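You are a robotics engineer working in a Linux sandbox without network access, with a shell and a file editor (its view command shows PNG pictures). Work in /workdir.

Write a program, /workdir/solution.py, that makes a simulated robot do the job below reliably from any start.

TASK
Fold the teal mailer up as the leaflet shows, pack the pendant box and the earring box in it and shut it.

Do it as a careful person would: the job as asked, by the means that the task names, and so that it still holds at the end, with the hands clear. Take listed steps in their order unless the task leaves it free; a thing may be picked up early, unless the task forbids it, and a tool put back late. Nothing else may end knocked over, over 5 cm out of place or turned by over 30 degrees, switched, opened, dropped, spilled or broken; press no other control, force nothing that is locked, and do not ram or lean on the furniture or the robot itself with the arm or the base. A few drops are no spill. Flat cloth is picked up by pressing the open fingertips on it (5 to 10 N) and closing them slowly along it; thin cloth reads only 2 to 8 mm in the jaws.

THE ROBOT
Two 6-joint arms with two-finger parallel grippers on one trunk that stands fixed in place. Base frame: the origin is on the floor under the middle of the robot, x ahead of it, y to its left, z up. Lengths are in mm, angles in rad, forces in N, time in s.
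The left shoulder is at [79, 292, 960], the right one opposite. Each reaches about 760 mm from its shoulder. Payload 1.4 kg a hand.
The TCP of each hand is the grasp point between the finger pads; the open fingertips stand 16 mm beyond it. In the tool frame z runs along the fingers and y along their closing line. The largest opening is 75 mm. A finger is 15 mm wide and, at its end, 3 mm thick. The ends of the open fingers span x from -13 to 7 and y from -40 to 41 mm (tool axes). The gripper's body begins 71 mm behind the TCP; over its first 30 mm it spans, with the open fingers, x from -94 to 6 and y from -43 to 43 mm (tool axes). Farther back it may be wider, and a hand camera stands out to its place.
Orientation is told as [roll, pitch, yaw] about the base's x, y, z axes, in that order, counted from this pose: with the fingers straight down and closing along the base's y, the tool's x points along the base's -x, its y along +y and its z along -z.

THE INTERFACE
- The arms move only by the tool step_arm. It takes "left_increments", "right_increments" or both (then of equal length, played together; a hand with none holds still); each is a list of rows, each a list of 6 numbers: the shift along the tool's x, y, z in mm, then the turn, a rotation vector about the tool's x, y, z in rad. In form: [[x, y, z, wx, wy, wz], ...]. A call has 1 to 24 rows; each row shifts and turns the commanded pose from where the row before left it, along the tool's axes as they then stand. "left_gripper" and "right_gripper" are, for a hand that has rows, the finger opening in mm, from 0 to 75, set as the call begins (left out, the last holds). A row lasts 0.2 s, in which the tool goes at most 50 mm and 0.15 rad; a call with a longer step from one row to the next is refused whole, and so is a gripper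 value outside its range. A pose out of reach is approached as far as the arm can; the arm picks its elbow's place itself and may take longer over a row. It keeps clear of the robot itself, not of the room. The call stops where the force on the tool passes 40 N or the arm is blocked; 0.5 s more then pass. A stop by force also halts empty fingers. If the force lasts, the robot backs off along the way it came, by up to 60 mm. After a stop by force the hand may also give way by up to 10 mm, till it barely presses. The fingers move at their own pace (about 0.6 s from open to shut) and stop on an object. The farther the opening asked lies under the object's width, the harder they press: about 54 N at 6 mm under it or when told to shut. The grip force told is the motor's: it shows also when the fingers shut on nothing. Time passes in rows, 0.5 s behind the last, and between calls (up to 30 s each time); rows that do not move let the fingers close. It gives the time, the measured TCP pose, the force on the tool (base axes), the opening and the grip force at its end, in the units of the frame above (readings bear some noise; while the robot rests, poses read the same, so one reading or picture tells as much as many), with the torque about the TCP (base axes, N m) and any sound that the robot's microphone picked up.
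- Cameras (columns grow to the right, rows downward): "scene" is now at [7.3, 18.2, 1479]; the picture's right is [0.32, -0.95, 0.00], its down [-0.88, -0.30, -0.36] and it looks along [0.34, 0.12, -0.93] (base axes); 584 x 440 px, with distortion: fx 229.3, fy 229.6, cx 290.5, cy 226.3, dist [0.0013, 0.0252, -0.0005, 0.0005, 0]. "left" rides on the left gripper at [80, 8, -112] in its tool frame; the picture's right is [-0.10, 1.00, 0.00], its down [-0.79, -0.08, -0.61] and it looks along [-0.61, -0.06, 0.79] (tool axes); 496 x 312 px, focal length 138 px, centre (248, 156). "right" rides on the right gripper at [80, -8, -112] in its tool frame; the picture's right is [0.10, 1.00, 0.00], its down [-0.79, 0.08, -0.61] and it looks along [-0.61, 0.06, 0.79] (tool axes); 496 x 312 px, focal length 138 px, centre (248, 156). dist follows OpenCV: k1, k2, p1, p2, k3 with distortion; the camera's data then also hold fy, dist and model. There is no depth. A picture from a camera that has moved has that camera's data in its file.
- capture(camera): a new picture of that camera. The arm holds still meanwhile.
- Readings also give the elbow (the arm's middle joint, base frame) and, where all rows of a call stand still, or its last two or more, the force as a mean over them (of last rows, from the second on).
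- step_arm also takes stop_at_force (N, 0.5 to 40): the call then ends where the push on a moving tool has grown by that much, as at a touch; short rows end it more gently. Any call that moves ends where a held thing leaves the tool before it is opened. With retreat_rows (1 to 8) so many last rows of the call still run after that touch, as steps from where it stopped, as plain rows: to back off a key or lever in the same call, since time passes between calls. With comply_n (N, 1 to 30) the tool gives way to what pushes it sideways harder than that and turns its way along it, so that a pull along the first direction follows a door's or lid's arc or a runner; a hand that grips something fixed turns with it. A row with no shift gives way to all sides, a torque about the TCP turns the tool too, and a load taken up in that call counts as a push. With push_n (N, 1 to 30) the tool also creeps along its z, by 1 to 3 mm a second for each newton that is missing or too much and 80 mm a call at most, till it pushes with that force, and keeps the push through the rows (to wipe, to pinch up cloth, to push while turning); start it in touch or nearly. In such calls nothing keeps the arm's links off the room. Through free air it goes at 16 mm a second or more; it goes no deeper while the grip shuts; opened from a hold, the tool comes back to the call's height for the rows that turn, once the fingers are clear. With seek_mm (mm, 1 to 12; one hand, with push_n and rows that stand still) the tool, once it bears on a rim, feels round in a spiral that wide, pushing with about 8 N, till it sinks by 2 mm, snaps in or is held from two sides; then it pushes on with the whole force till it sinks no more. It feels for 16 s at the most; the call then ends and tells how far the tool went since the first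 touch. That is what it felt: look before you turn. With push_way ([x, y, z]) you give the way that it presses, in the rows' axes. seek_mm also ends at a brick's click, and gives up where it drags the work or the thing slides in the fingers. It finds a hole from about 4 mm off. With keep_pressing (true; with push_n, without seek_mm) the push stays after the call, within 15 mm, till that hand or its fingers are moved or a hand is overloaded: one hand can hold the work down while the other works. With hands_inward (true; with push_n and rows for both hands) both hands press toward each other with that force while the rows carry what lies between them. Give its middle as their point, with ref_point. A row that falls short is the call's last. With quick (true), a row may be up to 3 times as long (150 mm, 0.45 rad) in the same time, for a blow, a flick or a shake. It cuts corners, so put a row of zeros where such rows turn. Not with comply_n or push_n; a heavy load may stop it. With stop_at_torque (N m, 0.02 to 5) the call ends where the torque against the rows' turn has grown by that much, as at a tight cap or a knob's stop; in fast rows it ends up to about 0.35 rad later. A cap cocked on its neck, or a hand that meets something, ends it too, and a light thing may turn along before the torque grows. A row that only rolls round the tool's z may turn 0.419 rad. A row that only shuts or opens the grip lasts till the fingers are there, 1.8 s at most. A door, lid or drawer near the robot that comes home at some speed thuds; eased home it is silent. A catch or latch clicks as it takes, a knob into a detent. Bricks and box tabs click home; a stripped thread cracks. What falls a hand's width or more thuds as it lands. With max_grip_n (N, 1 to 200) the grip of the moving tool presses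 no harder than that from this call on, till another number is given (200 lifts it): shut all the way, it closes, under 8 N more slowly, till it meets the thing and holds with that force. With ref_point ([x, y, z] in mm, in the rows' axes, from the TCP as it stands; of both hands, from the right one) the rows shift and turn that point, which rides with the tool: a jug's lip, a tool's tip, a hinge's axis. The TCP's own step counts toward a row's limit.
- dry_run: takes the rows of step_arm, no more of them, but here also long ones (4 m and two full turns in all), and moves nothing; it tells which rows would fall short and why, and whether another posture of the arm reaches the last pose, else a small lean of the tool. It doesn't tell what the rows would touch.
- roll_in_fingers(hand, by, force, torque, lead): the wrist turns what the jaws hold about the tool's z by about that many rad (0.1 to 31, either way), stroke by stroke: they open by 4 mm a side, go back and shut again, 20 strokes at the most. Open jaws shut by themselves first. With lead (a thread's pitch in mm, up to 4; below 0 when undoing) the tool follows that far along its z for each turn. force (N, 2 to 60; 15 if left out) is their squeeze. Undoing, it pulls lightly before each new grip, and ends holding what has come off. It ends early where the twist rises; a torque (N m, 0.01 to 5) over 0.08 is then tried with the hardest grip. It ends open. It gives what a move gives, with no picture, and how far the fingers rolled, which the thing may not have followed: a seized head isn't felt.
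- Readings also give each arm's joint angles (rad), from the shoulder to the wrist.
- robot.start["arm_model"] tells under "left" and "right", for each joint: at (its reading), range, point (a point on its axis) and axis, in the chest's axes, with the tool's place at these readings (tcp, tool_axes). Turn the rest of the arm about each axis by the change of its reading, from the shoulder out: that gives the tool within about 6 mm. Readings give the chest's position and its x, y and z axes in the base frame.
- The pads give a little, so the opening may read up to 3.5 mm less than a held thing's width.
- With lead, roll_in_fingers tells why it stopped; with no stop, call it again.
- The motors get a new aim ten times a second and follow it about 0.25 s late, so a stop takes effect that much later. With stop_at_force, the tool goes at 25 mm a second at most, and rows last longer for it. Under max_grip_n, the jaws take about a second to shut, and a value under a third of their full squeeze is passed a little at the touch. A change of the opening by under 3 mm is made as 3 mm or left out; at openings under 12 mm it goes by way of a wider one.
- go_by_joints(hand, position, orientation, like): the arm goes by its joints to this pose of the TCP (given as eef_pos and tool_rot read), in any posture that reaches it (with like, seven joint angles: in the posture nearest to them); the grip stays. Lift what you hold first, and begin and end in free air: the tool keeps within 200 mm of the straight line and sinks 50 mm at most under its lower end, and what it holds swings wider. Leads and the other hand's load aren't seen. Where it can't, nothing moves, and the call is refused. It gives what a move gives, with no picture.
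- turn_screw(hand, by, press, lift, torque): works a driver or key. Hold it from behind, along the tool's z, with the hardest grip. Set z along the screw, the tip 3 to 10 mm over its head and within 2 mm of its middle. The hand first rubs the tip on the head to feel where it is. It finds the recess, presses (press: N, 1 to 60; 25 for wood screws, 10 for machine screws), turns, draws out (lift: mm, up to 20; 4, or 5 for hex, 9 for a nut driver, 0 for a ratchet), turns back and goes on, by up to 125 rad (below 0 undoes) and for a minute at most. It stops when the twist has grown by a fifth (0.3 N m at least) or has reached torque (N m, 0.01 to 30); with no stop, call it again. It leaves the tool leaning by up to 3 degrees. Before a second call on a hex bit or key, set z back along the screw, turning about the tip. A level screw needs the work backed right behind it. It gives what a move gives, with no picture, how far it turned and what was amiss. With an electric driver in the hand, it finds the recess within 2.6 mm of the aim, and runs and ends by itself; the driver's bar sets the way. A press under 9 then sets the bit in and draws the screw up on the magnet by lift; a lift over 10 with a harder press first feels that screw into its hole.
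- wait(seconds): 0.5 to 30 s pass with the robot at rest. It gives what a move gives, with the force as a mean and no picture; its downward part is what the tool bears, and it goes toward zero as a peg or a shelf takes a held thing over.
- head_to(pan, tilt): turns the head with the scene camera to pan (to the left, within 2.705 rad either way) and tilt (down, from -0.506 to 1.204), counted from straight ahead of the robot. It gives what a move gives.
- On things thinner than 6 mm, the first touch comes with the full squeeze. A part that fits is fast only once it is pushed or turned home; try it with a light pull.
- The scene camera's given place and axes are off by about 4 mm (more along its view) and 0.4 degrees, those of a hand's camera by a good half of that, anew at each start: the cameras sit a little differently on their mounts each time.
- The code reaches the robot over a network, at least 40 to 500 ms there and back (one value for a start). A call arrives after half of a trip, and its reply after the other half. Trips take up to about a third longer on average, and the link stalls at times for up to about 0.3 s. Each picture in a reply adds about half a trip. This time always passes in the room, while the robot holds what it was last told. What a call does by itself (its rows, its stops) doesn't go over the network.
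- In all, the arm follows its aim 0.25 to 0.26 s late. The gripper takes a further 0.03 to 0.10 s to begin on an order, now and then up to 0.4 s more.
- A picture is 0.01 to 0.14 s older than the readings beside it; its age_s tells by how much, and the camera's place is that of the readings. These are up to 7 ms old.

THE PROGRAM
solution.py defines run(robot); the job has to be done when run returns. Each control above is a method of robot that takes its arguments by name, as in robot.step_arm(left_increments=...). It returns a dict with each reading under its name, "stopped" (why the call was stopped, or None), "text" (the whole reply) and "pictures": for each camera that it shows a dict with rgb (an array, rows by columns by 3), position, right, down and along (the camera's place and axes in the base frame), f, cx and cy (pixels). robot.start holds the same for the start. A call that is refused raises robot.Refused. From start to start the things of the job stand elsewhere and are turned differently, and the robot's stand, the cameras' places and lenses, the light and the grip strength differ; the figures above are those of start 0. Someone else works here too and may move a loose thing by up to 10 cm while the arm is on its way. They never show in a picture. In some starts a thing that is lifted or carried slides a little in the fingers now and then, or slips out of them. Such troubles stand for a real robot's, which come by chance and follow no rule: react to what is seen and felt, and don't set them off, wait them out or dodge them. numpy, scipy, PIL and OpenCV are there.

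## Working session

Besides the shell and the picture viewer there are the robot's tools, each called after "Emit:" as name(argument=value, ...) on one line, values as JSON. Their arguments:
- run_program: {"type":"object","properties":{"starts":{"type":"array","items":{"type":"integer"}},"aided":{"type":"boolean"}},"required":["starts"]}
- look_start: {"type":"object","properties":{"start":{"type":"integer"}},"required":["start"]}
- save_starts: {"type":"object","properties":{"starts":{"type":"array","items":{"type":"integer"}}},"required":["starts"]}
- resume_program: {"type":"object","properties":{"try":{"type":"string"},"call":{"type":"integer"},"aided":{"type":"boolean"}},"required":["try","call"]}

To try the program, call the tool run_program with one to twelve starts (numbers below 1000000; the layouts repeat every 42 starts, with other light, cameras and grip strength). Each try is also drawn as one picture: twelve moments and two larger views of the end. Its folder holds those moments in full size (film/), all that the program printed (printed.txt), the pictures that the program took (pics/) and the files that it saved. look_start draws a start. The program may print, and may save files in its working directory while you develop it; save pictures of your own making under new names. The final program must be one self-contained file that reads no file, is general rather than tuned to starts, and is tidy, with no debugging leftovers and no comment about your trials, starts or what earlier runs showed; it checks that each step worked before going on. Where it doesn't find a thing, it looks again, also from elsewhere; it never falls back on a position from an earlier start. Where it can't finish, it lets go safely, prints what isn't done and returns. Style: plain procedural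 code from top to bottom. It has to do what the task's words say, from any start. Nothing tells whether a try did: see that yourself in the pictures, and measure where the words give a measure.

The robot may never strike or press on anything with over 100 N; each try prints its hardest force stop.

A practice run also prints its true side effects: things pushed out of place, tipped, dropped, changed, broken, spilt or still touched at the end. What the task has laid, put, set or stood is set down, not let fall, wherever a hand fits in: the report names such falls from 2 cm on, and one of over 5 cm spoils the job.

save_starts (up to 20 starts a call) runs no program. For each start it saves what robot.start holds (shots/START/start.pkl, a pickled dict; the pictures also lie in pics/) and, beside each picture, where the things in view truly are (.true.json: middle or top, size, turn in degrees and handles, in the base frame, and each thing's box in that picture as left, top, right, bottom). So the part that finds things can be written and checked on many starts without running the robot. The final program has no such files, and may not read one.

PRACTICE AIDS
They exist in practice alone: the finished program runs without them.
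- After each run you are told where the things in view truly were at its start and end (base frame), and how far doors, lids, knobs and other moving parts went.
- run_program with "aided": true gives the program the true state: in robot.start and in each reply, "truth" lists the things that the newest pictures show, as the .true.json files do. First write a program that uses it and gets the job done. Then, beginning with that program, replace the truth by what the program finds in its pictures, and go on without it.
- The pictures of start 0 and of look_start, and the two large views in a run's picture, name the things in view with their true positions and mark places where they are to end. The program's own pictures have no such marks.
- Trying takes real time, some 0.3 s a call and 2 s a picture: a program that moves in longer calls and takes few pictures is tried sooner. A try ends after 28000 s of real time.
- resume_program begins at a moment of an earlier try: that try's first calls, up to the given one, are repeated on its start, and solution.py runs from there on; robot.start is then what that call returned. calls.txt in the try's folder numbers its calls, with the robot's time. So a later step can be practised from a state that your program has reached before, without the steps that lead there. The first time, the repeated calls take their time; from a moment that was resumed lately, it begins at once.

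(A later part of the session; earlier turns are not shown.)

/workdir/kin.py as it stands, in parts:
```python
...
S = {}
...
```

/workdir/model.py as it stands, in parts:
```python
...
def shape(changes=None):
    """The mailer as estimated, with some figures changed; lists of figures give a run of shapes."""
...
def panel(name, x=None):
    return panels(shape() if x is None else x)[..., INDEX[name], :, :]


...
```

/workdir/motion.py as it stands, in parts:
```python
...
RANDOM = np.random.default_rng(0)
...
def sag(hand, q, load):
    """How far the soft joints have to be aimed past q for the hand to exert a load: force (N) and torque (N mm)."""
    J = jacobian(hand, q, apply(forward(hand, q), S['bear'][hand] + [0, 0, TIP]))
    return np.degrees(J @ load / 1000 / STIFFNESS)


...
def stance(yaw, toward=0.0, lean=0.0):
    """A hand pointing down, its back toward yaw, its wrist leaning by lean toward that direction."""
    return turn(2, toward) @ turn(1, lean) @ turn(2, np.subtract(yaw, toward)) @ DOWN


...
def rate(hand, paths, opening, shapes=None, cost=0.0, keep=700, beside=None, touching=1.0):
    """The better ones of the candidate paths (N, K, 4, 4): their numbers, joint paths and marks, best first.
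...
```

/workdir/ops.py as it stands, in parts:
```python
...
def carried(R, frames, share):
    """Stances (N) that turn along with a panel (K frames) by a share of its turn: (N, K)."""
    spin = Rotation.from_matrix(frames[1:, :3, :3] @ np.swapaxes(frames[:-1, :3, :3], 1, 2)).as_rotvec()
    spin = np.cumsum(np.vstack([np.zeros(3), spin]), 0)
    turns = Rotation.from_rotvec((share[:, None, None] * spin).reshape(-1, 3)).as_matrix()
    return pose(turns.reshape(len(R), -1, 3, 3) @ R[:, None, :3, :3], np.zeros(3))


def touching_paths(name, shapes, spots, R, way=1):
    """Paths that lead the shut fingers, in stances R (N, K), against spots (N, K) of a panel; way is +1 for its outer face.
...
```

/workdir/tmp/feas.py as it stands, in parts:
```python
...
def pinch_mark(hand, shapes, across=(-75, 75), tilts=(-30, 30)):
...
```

View /workdir/tmp/a.png

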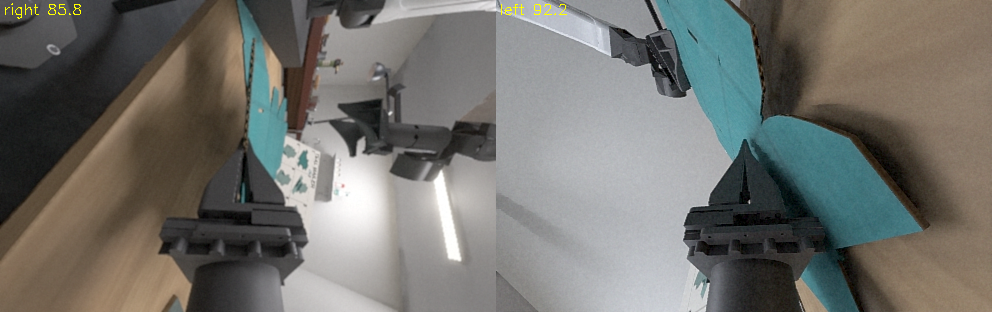

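```bash
cd /workdir
cat > tmp/feas2.py <<'E'
from feas import *
def left_mark(most=146):
    bent = np.array([46, 70, 100, 130, most]);count=1000
    shapes = shape({'back wall': bent, 'front wall': np.interp(bent, [85, 130], [90, 36])})
    toward = S['x'][2] + RANDOM.uniform(50, 140, count)
    R = stance(toward + RANDOM.choice([-90, 90], count) + RANDOM.uniform(-15, 15, count), toward, RANDOM.uniform(64, 85, count))
    R = carried(R, panel('back wall', shapes), RANDOM.uniform(0.4, 0.9, count))
    spots = np.stack(np.broadcast_arrays(np.interp(bent, [44, 100], [60, 50]), RANDOM.uniform(-40, 40, (count, 1))), -1)
    arcs, back = touching_paths('back wall', shapes, spots, R)
    numbers, q, marks = rate('left', arcs, 0, shapes, 0.5 * np.maximum(back.max(1) - 7, 0), 100)
    return marks[0] if len(marks) else -99
for yaw in (-10,0,10,20,30):
    print('yaw',yaw,' most swing R | mark | left')
    for x in (400,440,480):
        row=''
        for y in (-60,0,50,100,150):
            S['x'][:22]=0;S['x'][:3]=x,y,yaw;S['x'][3]=35
            for most in (110,100,90,80,70):
                tilt = np.linspace(0,most,4);wall = np.interp(tilt, [0, 16, 60, 100, 145], [50, 36, 2, 2, 2])
                up = np.vstack([shape({'tilt': tilt, 'back wall': tilt, 'front wall': wall}),shape({'front wall':[90,36],'back wall':50})])
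                b=pinch_mark('right',up,(-75,75),(-45,45))
                if b>-1: break
            row+='   %3d|%3.0f|%3.0f'%(most,b,left_mark())
        print(x,row)
E
cd tmp; python3 feas2.py
```

```text
yaw -10  most swing R | mark | left
400    100|  5| 15    80| 10| 15    70|  5| 14    70|-99| 14    70|-99| 14
440     90|  9| 15    80| 10| 14    70|  4| 14    70|-99| 14    70|-99| 14
480    100|  1| 15    80|  8| 15    70|-99| 14    70|-99| 14    70|-99| 14
yaw 0  most swing R | mark | left
400    100|  9| 15    90|  9| 15    80| 10| 15    70|  7| 14    70|-99| 14
440    100|  8| 15   100|  4| 15    80|  9| 15    70|-99| 14    70|-99| 14
480    110|  0| 15   100|  6| 15    90|  4| 15    70|-59| 14    70|-99| 14
yaw 10  most swing R | mark | left
400    110|  7| 15   100|  8| 14   100|  6| 14    90|  7| 14    70|  9| 14
440    110|  7| 15   110|  3| 14   100|  6| 15    90|  6| 15    90|  0| 15
480    110|  7| 14   110|  3| 15   100|  5| 15    90|  4| 15    80|  5| 15
yaw 20  most swing R | mark | left
400    110|  8| 14   110|  7| 15   110|  1| 14   100|  7| 15    90|  6| 14
440    110|  9| 15   110|  7| 14   110|  5| 14   100|  5| 15   100| -1| 15
480    110|  8| 15   110|  7| 15   110|  5| 15   100|  3| 15    90|  5| 14
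yaw 30  most swing R | mark | left
400    110|  8| 11   110|  9| 10   110|  7| 13   110|  1| 14   100|  6| 14
440    110|  8| 12   110|  8| 11   110|  7| 14   110|  5| 14   100|  4| 15
480    110|  8| 14   110|  8| 11   110|  7| 15   110|  5| 15   110|  0| 15
```

```bash
cd /workdir && ls && wc -l *.py && cat kin.py model.py
```

```text
__pycache__
cal0.py
colfit.py
crop.py
dev.py
embed.py
fake.py
fit0.py
kin.py
lib.py
logpics.py
mk.sh
model.py
mont.py
motion.py
old
ops.py
out.sh
pics
prim.py
runs
shots
solution.py
spheres.npy
start0
tmp
util.py
x0.py
x1.py
x2.py
    27 cal0.py
    37 colfit.py
     8 crop.py
    77 dev.py
     6 embed.py
    30 fake.py
    48 fit0.py
   112 kin.py
   104 lib.py
    13 logpics.py
   173 model.py
    15 mont.py
   205 motion.py
   287 ops.py
    58 prim.py
   863 solution.py
    27 util.py
     4 x0.py
    14 x1.py
    39 x2.py
  2147 total
import numpy as np
import cv2
from scipy.spatial.transform import Rotation

HANDS = ('left', 'right')
TABLE = 740.0
S = {}


# ---------------------------------------------------------------- geometry

def turn(axis, degrees):
    """Rotation about a coordinate axis as 4x4; degrees may be an array."""
    a = np.radians(np.asarray(degrees, float))
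    i, j = (axis + 1) % 3, (axis + 2) % 3
    T = np.zeros(a.shape + (4, 4)) + np.eye(4)
    T[..., i, i] = T[..., j, j] = np.cos(a)
    T[..., j, i] = np.sin(a)
    T[..., i, j] = -np.sin(a)
    return T


def shift(x, y=0.0, z=0.0):
    x, y, z = np.broadcast_arrays(x, y, z)
    T = np.zeros(x.shape + (4, 4)) + np.eye(4)
    T[..., 0, 3], T[..., 1, 3], T[..., 2, 3] = x, y, z
    return T


def pose(R, p):
    R, p = np.asarray(R, float), np.asarray(p, float)
    T = np.zeros(np.broadcast_shapes(R.shape[:-2], p.shape[:-1]) + (4, 4)) + np.eye(4)
    T[..., :3, :3] = R[..., :3, :3]
    T[..., :3, 3] = p
    return T


def inv(T):
    R = np.swapaxes(T[..., :3, :3], -1, -2)
    return pose(R, -(R @ T[..., :3, 3:])[..., 0])


def apply(T, points):
    points = np.asarray(points, float)
    if points.ndim == 1:
        return T[..., :3, :3] @ points + T[..., :3, 3]
    return points @ np.swapaxes(T[..., :3, :3], -1, -2) + T[..., None, :3, 3]


def twist(v):
    """Pose from a shift (mm) and a rotation vector (rad)."""
    return pose(cv2.Rodrigues(np.array(v[3:6], float))[0], v[:3])


def untwist(T):
    return np.r_[T[:3, 3], Rotation.from_matrix(T[:3, :3]).as_rotvec()]


def unit(v):
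    v = np.asarray(v, float)
    return v / (np.linalg.norm(v, axis=-1, keepdims=True) + 1e-12)


# ---------------------------------------------------------------- arms

DOWN = np.diag([-1.0, 1, -1, 1])
SIDE = {'left': 1, 'right': -1}
LOW = np.array([-148, -88, 2, -88, -88, -118.0])
HIGH = np.array([148, 118, 175, 88, 88, 118.0])
TOOL = shift(44, 0, 166.3)


def links(hand, q):
    """Frames of the six links for joint angles in degrees; the last one is the TCP."""
    T = shift(60, 300 * SIDE[hand], 960) @ turn(2, q[..., 0])
    frames = [T]
    for k, offset, axis in ((1, (20, 0, 0), 1), (2, (0, 0, 264), 1), (3, (-60, 0, 245), 1), (4, (0, 0, 74), 0)):
        T = T @ shift(*offset) @ turn(axis, q[..., k])
        frames.append(T)
    return np.stack(frames + [T @ turn(2, q[..., 5]) @ TOOL], -3)


def forward(hand, q):
    return links(hand, q)[..., 5, :, :]


def inverse(hand, T):
    """Joint angles for TCP poses; a pose out of reach gives a stretched elbow beyond its limit."""
    wrist = (T @ inv(TOOL))[..., :3, 3] - [60, 300 * SIDE[hand], 960]
    q0 = np.arctan2(wrist[..., 1], wrist[..., 0])
    R = turn(2, -np.degrees(q0)) @ T
    pitch = np.arctan2(R[..., 0, 2], R[..., 2, 2]) % (2 * np.pi)
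    r = np.hypot(wrist[..., 0], wrist[..., 1]) - 20 - 74 * np.sin(pitch)
    z = wrist[..., 2] - 74 * np.cos(pitch)
    fore = np.hypot(60, 245)
    bend = np.arccos(np.clip((r * r + z * z - 264 ** 2 - fore ** 2) / (2 * 264 * fore), -1, 1))
    q1 = np.arctan2(r, z) - np.arctan2(fore * np.sin(bend), 264 + fore * np.cos(bend))
    q2 = np.where(bend > 0.1, bend + np.arctan2(60, 245), -1.0)
    q4 = -np.arcsin(np.clip(R[..., 1, 2], -1, 1))
    return np.degrees(np.stack([q0, q1, q2, pitch - q1 - q2, q4, np.arctan2(R[..., 1, 0], R[..., 1, 1])], -1))


def jacobian(hand, q, point):
    """Motion and turn, per rad of each joint, of a point that rides with the hand: (..., 6, 6)."""
    F = links(hand, q)
    axes = np.stack([F[..., k, :3, a] for k, a in enumerate((2, 1, 1, 1, 0, 2))], -2)
    return np.concatenate([np.cross(axes, point[..., None, :] - F[..., :3, 3][..., [0, 1, 2, 3, 4, 4], :]), axes], -1)


def reading(reply, hand):
    R = Rotation.from_euler('xyz', reply[hand + '_tool_rot']).as_matrix()
    return pose(R, reply[hand + '_eef_pos']) @ DOWN
from kin import *


# ---------------------------------------------------------------- the mailer
# Mailer frame: origin on the table under the middle of the base, x to the right, y toward the lid.

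def blank():
    """Each panel: parent, a point of its crease, its outward direction and its outline, all as it lies flat."""
    def both(half):
        return half + [(-x, y) for x, y in half[::-1]]

    panels = {
        'base': (None, (0, 0), 0, both([(93.3, -51.5), (93.3, 51.5)])),
        'front wall': ('base', (0, -51.5), -90, both([(90, -114), (90, -51.5)])),
        'back wall': ('base', (0, 51.5), 90, both([(90, 51.5), (90, 114.4)])),
        'lid': ('back wall', (0, 114.4), 90, both([(82, 114.4), (82, 214)])),
        'tuck flap': ('lid', (0, 214), 90, both([(77, 214), (77, 252), (72, 265), (59, 270)]))}
    ear = [(90, 54), (137, 54), (137, 97.5), (112, 112), (90, 112)]
    for side, s in (('left ', -1), ('right ', 1)):
        for name, parent, point, outline in (
                ('front ear', 'front wall', (90, -83), [(x, -y) for x, y in ear[::-1]]),
                ('back ear', 'back wall', (90, 83), ear),
                ('outer wall', 'base', (93.3, 0), [(93.3, -52), (156.3, -52), (156.3, 52), (93.3, 52)]),
                ('wall top', side + 'outer wall', (156.3, 0), [(156.3, -48.5), (163.3, -48.5), (163.3, 48.5), (156.3, 48.5)]),
                ('inner wall', side + 'wall top', (163.3, 0), [(163.3, -48.5), (224, -45.5), (224, 45.5), (163.3, 48.5)]),
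                ('lid wing', 'lid', (82, 165), [(82, 115.5), (100, 122), (120, 138), (136, 159), (136, 186), (82, 205)])):
            panels[side + name] = (parent, (s * point[0], point[1]), 90 - 90 * s, [(s * x, y) for x, y in outline[::s]])
    return panels


BLANK = blank()
NAMES = list(BLANK)
INDEX = {name: i for i, name in enumerate(NAMES)}
PARENT = [INDEX.get(BLANK[name][0], -1) for name in NAMES]
FLAT = np.array([shift(*BLANK[name][1]) @ turn(2, BLANK[name][2]) for name in NAMES])
OUTLINE = [apply(inv(FLAT[i]), [(x, y, 0) for x, y in BLANK[name][3]])[:, :2] for i, name in enumerate(NAMES)]
CARD = 1.5


def borders(outline):
    """The lines round a convex outline as (nx, ny, c), positive outside, padded to eight."""
    d = unit(np.roll(outline, -1, 0) - outline)
    n = np.c_[d[:, 1], -d[:, 0]]
    return np.resize(np.c_[n, -(n * outline).sum(1)], (8, 3))


BORDER = np.array([borders(outline) for outline in OUTLINE])

# The estimate S['x']: the mailer's place, its creases, how it is raised off the table,
# and for each arm the joints' offsets, a shift and the camera's seat.
SLOT = {name: i for i, name in enumerate(['x', 'y', 'yaw'] + NAMES[1:] + ['lift', 'tilt', 'roll'])}
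ARM = {'left': 22, 'right': 37}


def angle(name):
    return S['x'][SLOT[name]]


def shape(changes=None):
    """The mailer as estimated, with some figures changed; lists of figures give a run of shapes."""
    values = np.broadcast_arrays(0, *(changes or {}).values())
    x = S['x'][:22] + np.zeros(values[0].shape + (1,))
    for name, value in zip(changes or {}, values[1:]):
        x[..., SLOT[name]] = value
    return x


def mailer(x=None):
    x = S['x'] if x is None else x
    return shift(x[..., 0], x[..., 1], TABLE) @ turn(2, x[..., 2])


def panels(x):
    """Frames of all panels: x outward from the crease, y along it, z the way it folds."""
    x = np.asarray(x)
    lift, tilt, roll = np.moveaxis(x[..., 19:22], -1, 0)
    frames = [mailer(x) @ shift(0, 51.5, CARD + lift) @ turn(0, -tilt) @ turn(1, roll) @ shift(0, -51.5)]
    for i in range(1, len(NAMES)):
        frames.append(frames[PARENT[i]] @ inv(FLAT[PARENT[i]]) @ FLAT[i] @ turn(1, -x[..., 2 + i]))
    return np.stack(frames, -3)


def panel(name, x=None):
    return panels(shape() if x is None else x)[..., INDEX[name], :, :]


def inland(points):
    """How far points lie inside the table's front edge."""
    return points[..., :2] @ S['edge'][:2] - S['edge'][2]


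def card_distance(frames, points):
    """Distance of points (..., K, n, 3) from each panel of the K shapes: (..., K, panel, n)."""
    local = apply(inv(frames).astype(np.float32), points[..., None, :, :]).astype(np.float32)
    outside = (local[..., :2] @ np.swapaxes(BORDER[..., :2], 1, 2).astype(np.float32) + BORDER[:, None, :, 2].astype(np.float32)).max(-1)
    return np.hypot(np.maximum(outside, 0), local[..., 2]) - CARD


# ---------------------------------------------------------------- shapes of the robot
# Hand poses below are those of the fingertips' end, with the tool's axes.

TIP = 16.0
ARM_BALLS = np.array([
    [1, 0, 0, 264, 50], [2, 0, 0, 60, 40], [2, -18, 0, 118, 36], [2, -40, 0, 182, 38], [2, -60, 0, 245, 42],
    [2, -60, 16, 250, 42], [2, -60, -16, 250, 42], [3, 0, 0, 74, 34], [3, -38, 0, 74, 40], [3, 20, 0, 74, 40],
    [3, -35, 0, 35, 38], [4, 0, 0, 0, 34], [4, 0, 0, 35, 32]])


def hand_balls(opening):
    """Balls (x, y, z, radius) that fill the hand."""
    balls = []
    for h, width, count in ((1.5, 12, 3), (7, 17, 3), (13, 22, 3), (20, 28, 3), (28, 34, 3), (38, 41, 3), (50, 50, 3), (62, 60, 3), (74, 80, 4)):
        r = 1.25 + 0.115 * h
        for x in np.linspace(6 - r, 6 - width + r, count):
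            balls += [(x, s * (opening / 2 + r), -h, r) for s in (-1, 1)]
    balls += [(x, y, -98, 15) for x in (-8, -32, -56, -80) for y in (-29, 0, 29)]
    return np.array(balls + [(-44, 0, -130, 32), (10, 0, -135, 12), (45, 0, -138, 12), (92, 0, -132, 24)])


def calibrated(hand, q):
    """True link frames for joint readings q."""
    c = S['x'][ARM[hand]:]
    return shift(*c[6:9]) @ links(hand, q + c[:6])


def tip_pose(hand, q):
    return calibrated(hand, q)[..., 5, :, :] @ shift(0, 0, TIP)


def joints_for(hand, T):
    c = S['x'][ARM[hand]:]
    return inverse(hand, shift(*-c[6:9]) @ T @ shift(0, 0, -TIP)) - c[:6]


def body(hand, q, opening, frames=calibrated):
    """Centres (..., n, 3) and radii of the balls of arm and hand, and how far each lies behind the fingertips."""
    F = frames(hand, q)
    G = F[..., ARM_BALLS[:, 0], :, :]
    arm = (G[..., :3, :3] @ ARM_BALLS[:, 1:4, None])[..., 0] + G[..., :3, 3]
    balls = hand_balls(opening)
    centres = np.concatenate([arm, apply(F[..., 5, :, :] @ shift(0, 0, TIP), balls[:, :3])], -2)
    return centres, np.r_[ARM_BALLS[:, 4], balls[:, 3]], np.r_[np.full(len(ARM_BALLS), 200), -balls[:, 2]]


def room(hand, q, opening, shapes=None, touching=False):
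    """Least free room (mm) along joint paths (..., K, 6); the fingertips may be nearer to things when touching."""
    centres, radii, behind = body(hand, q, opening)
    slack = np.maximum(0, 16 - 0.3 * behind) * touching - radii
    free = centres[..., 2] - TABLE + slack
    frames = panels(np.atleast_2d(shape() if shapes is None else shapes))
    free = np.minimum(free, card_distance(frames, centres).min(-2) + slack)
    for frame, half in S['things'].values():
        d = np.abs(apply(inv(frame), centres.reshape(-1, 3))) - half
        d = np.linalg.norm(np.maximum(d, 0), axis=1) + np.minimum(d.max(1), 0)
        free = np.minimum(free, d.reshape(free.shape) + slack)
    plate = np.hypot(np.maximum(centres[..., 0] - 172, 0), np.maximum(np.abs(centres[..., 2] - 865) - 42, 0))
    free = np.minimum(free, np.where(np.arange(len(radii)) > 3, plate - radii, 99))
    limits = 2.5 * np.minimum(q - LOW, HIGH - q).min(-1)
    return np.minimum(free.min(-1), limits).min(-1)


def arm_gap(hand, q, other_q):
    """Free room between the two arms, less a margin for the robot's own guard."""
    a, ra, ha = body(hand, q, S['opening'][hand], links)
    b, rb, _ = body(other(hand), other_q, S['opening'][other(hand)], links)
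    keep = (ha > 70) | (np.arange(len(ha)) % 5 == 0)
    a, b = a[..., keep, :], b[..., keep, :]
    d = (a * a).sum(-1)[..., :, None] + (b * b).sum(-1)[..., None, :] - 2 * a @ np.swapaxes(b, -1, -2)
    return (np.sqrt(np.maximum(d, 0)) - ra[keep, None] - rb[keep]).min((-1, -2)) - 25


def other(hand):
    return 'left' if hand == 'right' else 'right'
```

```bash
cd /workdir && cat motion.py
```

```text
from model import *


# ---------------------------------------------------------------- moving

STIFFNESS = np.array([400, 400, 400, 10, 10, 10.0])
RANDOM = np.random.default_rng(0)


class Trouble(Exception):
    """A step that could not be done."""


def note(reply):
    S['reply'] = reply
    S['q'] = {hand: inverse(hand, reading(reply, hand)) for hand in HANDS}
    return reply


def where(hand):
    return tip_pose(hand, S['q'][hand])


def sag(hand, q, load):
    """How far the soft joints have to be aimed past q for the hand to exert a load: force (N) and torque (N mm)."""
    J = jacobian(hand, q, apply(forward(hand, q), S['bear'][hand] + [0, 0, TIP]))
    return np.degrees(J @ load / 1000 / STIFFNESS)


def drive(paths, speed=40, rest=0, grip=None, **options):
    """Play joint paths, one for each hand in paths, at so many mm a row."""
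    paths = {hand: np.vstack([S['aim'][hand], path]) for hand, path in paths.items()}
    count = max(len(path) for path in paths.values())
    paths = {hand: path[np.minimum(np.arange(count), len(path) - 1)] for hand, path in paths.items()}
    fine = np.linspace(0, count - 1, 12 * (count - 1) + 1)
    need = np.zeros(len(fine) - 1)

    def at(path, t):
        return np.stack([np.interp(t, np.arange(count), path[:, j]) for j in range(6)], 1)

    for hand, path in paths.items():
        q = at(path, fine)
        T = forward(hand, q)
        step = inv(T[:-1]) @ T[1:]
        spin = Rotation.from_matrix(step[:, :3, :3]).magnitude()
        need = np.max([need, np.linalg.norm(step[:, :3, 3], axis=1) / speed, spin / min(0.14, speed / 90),
                       np.abs(np.diff(q, axis=0)).max(1) / 10], 0)
    clock = np.r_[0, np.cumsum(need + 1e-6)]
    t = np.interp(np.linspace(0, clock[-1], int(clock[-1]) + 2), clock, fine)
    t = np.r_[t, [count - 1] * rest]
    aims = {hand: at(path, t) for hand, path in paths.items()}
    for hand in paths if grip is not None else ():
        options[hand + '_gripper'] = S['opening'][hand] = float(grip)
    for first in range(0, len(t) - 1, 24):
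        for hand, q in aims.items():
            T = forward(hand, q[first:first + 25])
            options[hand + '_increments'] = [untwist(step).tolist() for step in inv(T[:-1]) @ T[1:]]
            S['aim'][hand] = q[first:first + 25][-1]
        reply = note(S['robot'].step_arm(**options))
        if reply['stopped'] or 'out of reach' in reply['text']:
            for hand in paths:
                S['aim'][hand] = S['q'][hand]
            print('stopped:', reply['stopped'], [l for l in reply['text'].split('\n') if 'reach' in l])
            if 'passed its limit' in (reply['stopped'] or ''):
                for hand in paths:
                    S['goal'][hand] = where(hand), np.zeros(6)
                raise Trouble('a hand met something')
            return False
    return True


def between(A, B, count):
    spin = untwist(inv(A) @ B)[3:]
    return np.array([pose(A @ twist([0, 0, 0, *spin * t]), A[:3, 3] + t * (B - A)[:3, 3]) for t in np.linspace(0, 1, count + 1)[1:]])


def aim_along(hand, poses, forces=None):
    """Joint aims that take the fingertips straight through these poses, pressing with these forces."""
    poses = np.reshape(poses, (-1, 4, 4))
    loads = np.zeros((len(poses), 6))
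    if forces is not None:
        loads[:, :np.shape(forces)[-1]] = forces
    last, last_force = S['goal'][hand]
    path = []
    for T, force in zip(poses, loads):
        for k, P in enumerate(between(last, T, 4)):
            q = joints_for(hand, P)
            path.append(np.clip(q + sag(hand, q, last_force + (force - last_force) * (k + 1) / 4), LOW + 1, HIGH - 1))
        last, last_force = T, force
    S['goal'][hand] = last, last_force


def move(hand, poses, forces=None, **options):
    done = drive({hand: aim_along(hand, poses, forces)}, **options)
    if not done:
        S['goal'][hand] = where(hand), np.zeros(6)
    return done


def settle(hand, goal, within=1.0, tries=3, **options):
    """Go to a pose in free air and take out what the joints' friction leaves."""
    aim = goal
    for _ in range(tries + 1):
        move(hand, aim, speed=20, **options)
        miss = (goal - where(hand))[:3, 3]
        if np.linalg.norm(miss) < within:
            break
        aim = shift(*np.clip(0.8 * miss, -6, 6)) @ aim


def route(hand, goal, opening):
    """A joint path to goal that keeps clear of everything: two trees are grown from its ends till they meet."""
    ends = np.array([joints_for(hand, S['goal'][hand][0]), goal])
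    tips = tip_pose(hand, ends)

    def free(q):
        return np.minimum(room(hand, q[:, None], opening), arm_gap(hand, q, S['q'][other(hand)]))

    def line(a, b):
        return np.linspace(a, b, int(np.abs(b - a).max() / 1.5) + 3)[1:]

    def reach(a, b):
        """The part of the straight way from a to b that is clear, and whether that is all of it."""
        path = line(a, b)
        for first in range(0, len(path), 12):
            q = path[first:first + 12]
            gone = np.linalg.norm(tip_pose(hand, q)[:, None, :3, 3] - tips[:, :3, 3], axis=2)
            clear = free(q) > np.minimum((start_room - 2 + 0.15 * gone).min(1), 18)
            if not clear.all():
                return path[:max(first + clear.argmin() - 1, 0)], False
        return path, True

    def branch(tree, node):
        return branch(tree, tree[node][1]) + [tree[node][0]] if node else [tree[0][0]]

    start_room = free(ends)
    if start_room[1] < -8:
        raise Trouble('no room for the %s hand at its goal' % hand)
    trees = [[(q, 0)] for q in ends]
    for attempt in range(1200):
        side = attempt % 2
        tree, far = trees[side], trees[1 - side]
        node = RANDOM.integers(len(tree))
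        if attempt < 2:
            target = tree[0][0]
        elif RANDOM.random() < 0.7:
            T = tip_pose(hand, tree[node][0])
            target = joints_for(hand, shift(*RANDOM.normal([0, 0, 50], 45)) @ T @ shift(0, 0, -RANDOM.uniform(0, 80)))
        else:
            target = tree[node][0] + RANDOM.normal(0, 25, 6)
        grown = reach(tree[node][0], np.clip(target, LOW, HIGH))[0]
        if len(grown):
            tree.append((grown[-1], node))
            nearest = np.argmin([np.abs(q - grown[-1]).max() for q, _ in far])
            if reach(grown[-1], far[nearest][0])[1]:
                way = branch(tree, len(tree) - 1) + branch(far, nearest)[::-1]
                way = way[::-1] if side else way
                break
    else:
        raise Trouble('no free way for the %s hand' % hand)
    path = np.vstack([way[0]] + [line(a, b) for a, b in zip(way, way[1:])])
    for _ in range(40 * (attempt > 1)):
        i, j = sorted(RANDOM.integers(len(path), size=2))
        if j > i + 4 and reach(path[i], path[j])[1]:
            path = np.vstack([path[:i + 1], line(path[i], path[j]), path[j + 1:]])
    return path


def travel(hand, goal, opening=None):
    opening = S['opening'][hand] if opening is None else opening
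    path = route(hand, joints_for(hand, goal), opening)
    S['goal'][hand] = goal, np.zeros(6)
    if not drive({hand: path}, speed=45, grip=opening):
        S['goal'][hand] = where(hand), np.zeros(6)
        raise Trouble('the %s hand was stopped on its way' % hand)


def stance(yaw, toward=0.0, lean=0.0):
    """A hand pointing down, its back toward yaw, its wrist leaning by lean toward that direction."""
    return turn(2, toward) @ turn(1, lean) @ turn(2, np.subtract(yaw, toward)) @ DOWN


def stances(count, lean=60):
    return stance(RANDOM.uniform(-180, 180, count), RANDOM.uniform(-180, 180, count), lean * np.sqrt(RANDOM.uniform(0, 1, count)))


def rate(hand, paths, opening, shapes=None, cost=0.0, keep=700, beside=None, touching=1.0):
    """The better ones of the candidate paths (N, K, 4, 4): their numbers, joint paths and marks, best first.
    beside holds the other arm's joints meanwhile."""
    q = joints_for(hand, paths)
    cost = np.zeros(len(q)) + cost
    inside = np.minimum(q - LOW, HIGH - q).min((1, 2))
    good = np.flatnonzero((inside > 2) & (np.abs(np.diff(q, axis=1)).max((1, 2), initial=0) < 70))
    good = good[np.argsort(cost[good] - np.minimum(2.5 * inside[good], 14), kind='stable')][:keep]
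    if not len(good):
        return good, q[good], np.zeros(0)
    parts = np.array_split(good, len(good) // 40 + 1)
    free = np.concatenate([room(hand, q[part], opening, shapes, touching) for part in parts])
    mark = np.minimum(free, 14) + 0.03 * np.minimum(inside[good], 25) - cost[good] + 2 * np.minimum(free - 5, 0)
    if beside is not None:
        gap = np.concatenate([arm_gap(hand, q[part], beside).min(-1) for part in parts])
        mark += 0.2 * np.minimum(gap - 35, 0) + 2 * np.minimum(gap - 12, 0)
    order = np.argsort(-mark)
    return good[order], q[good[order]], mark[order]
```

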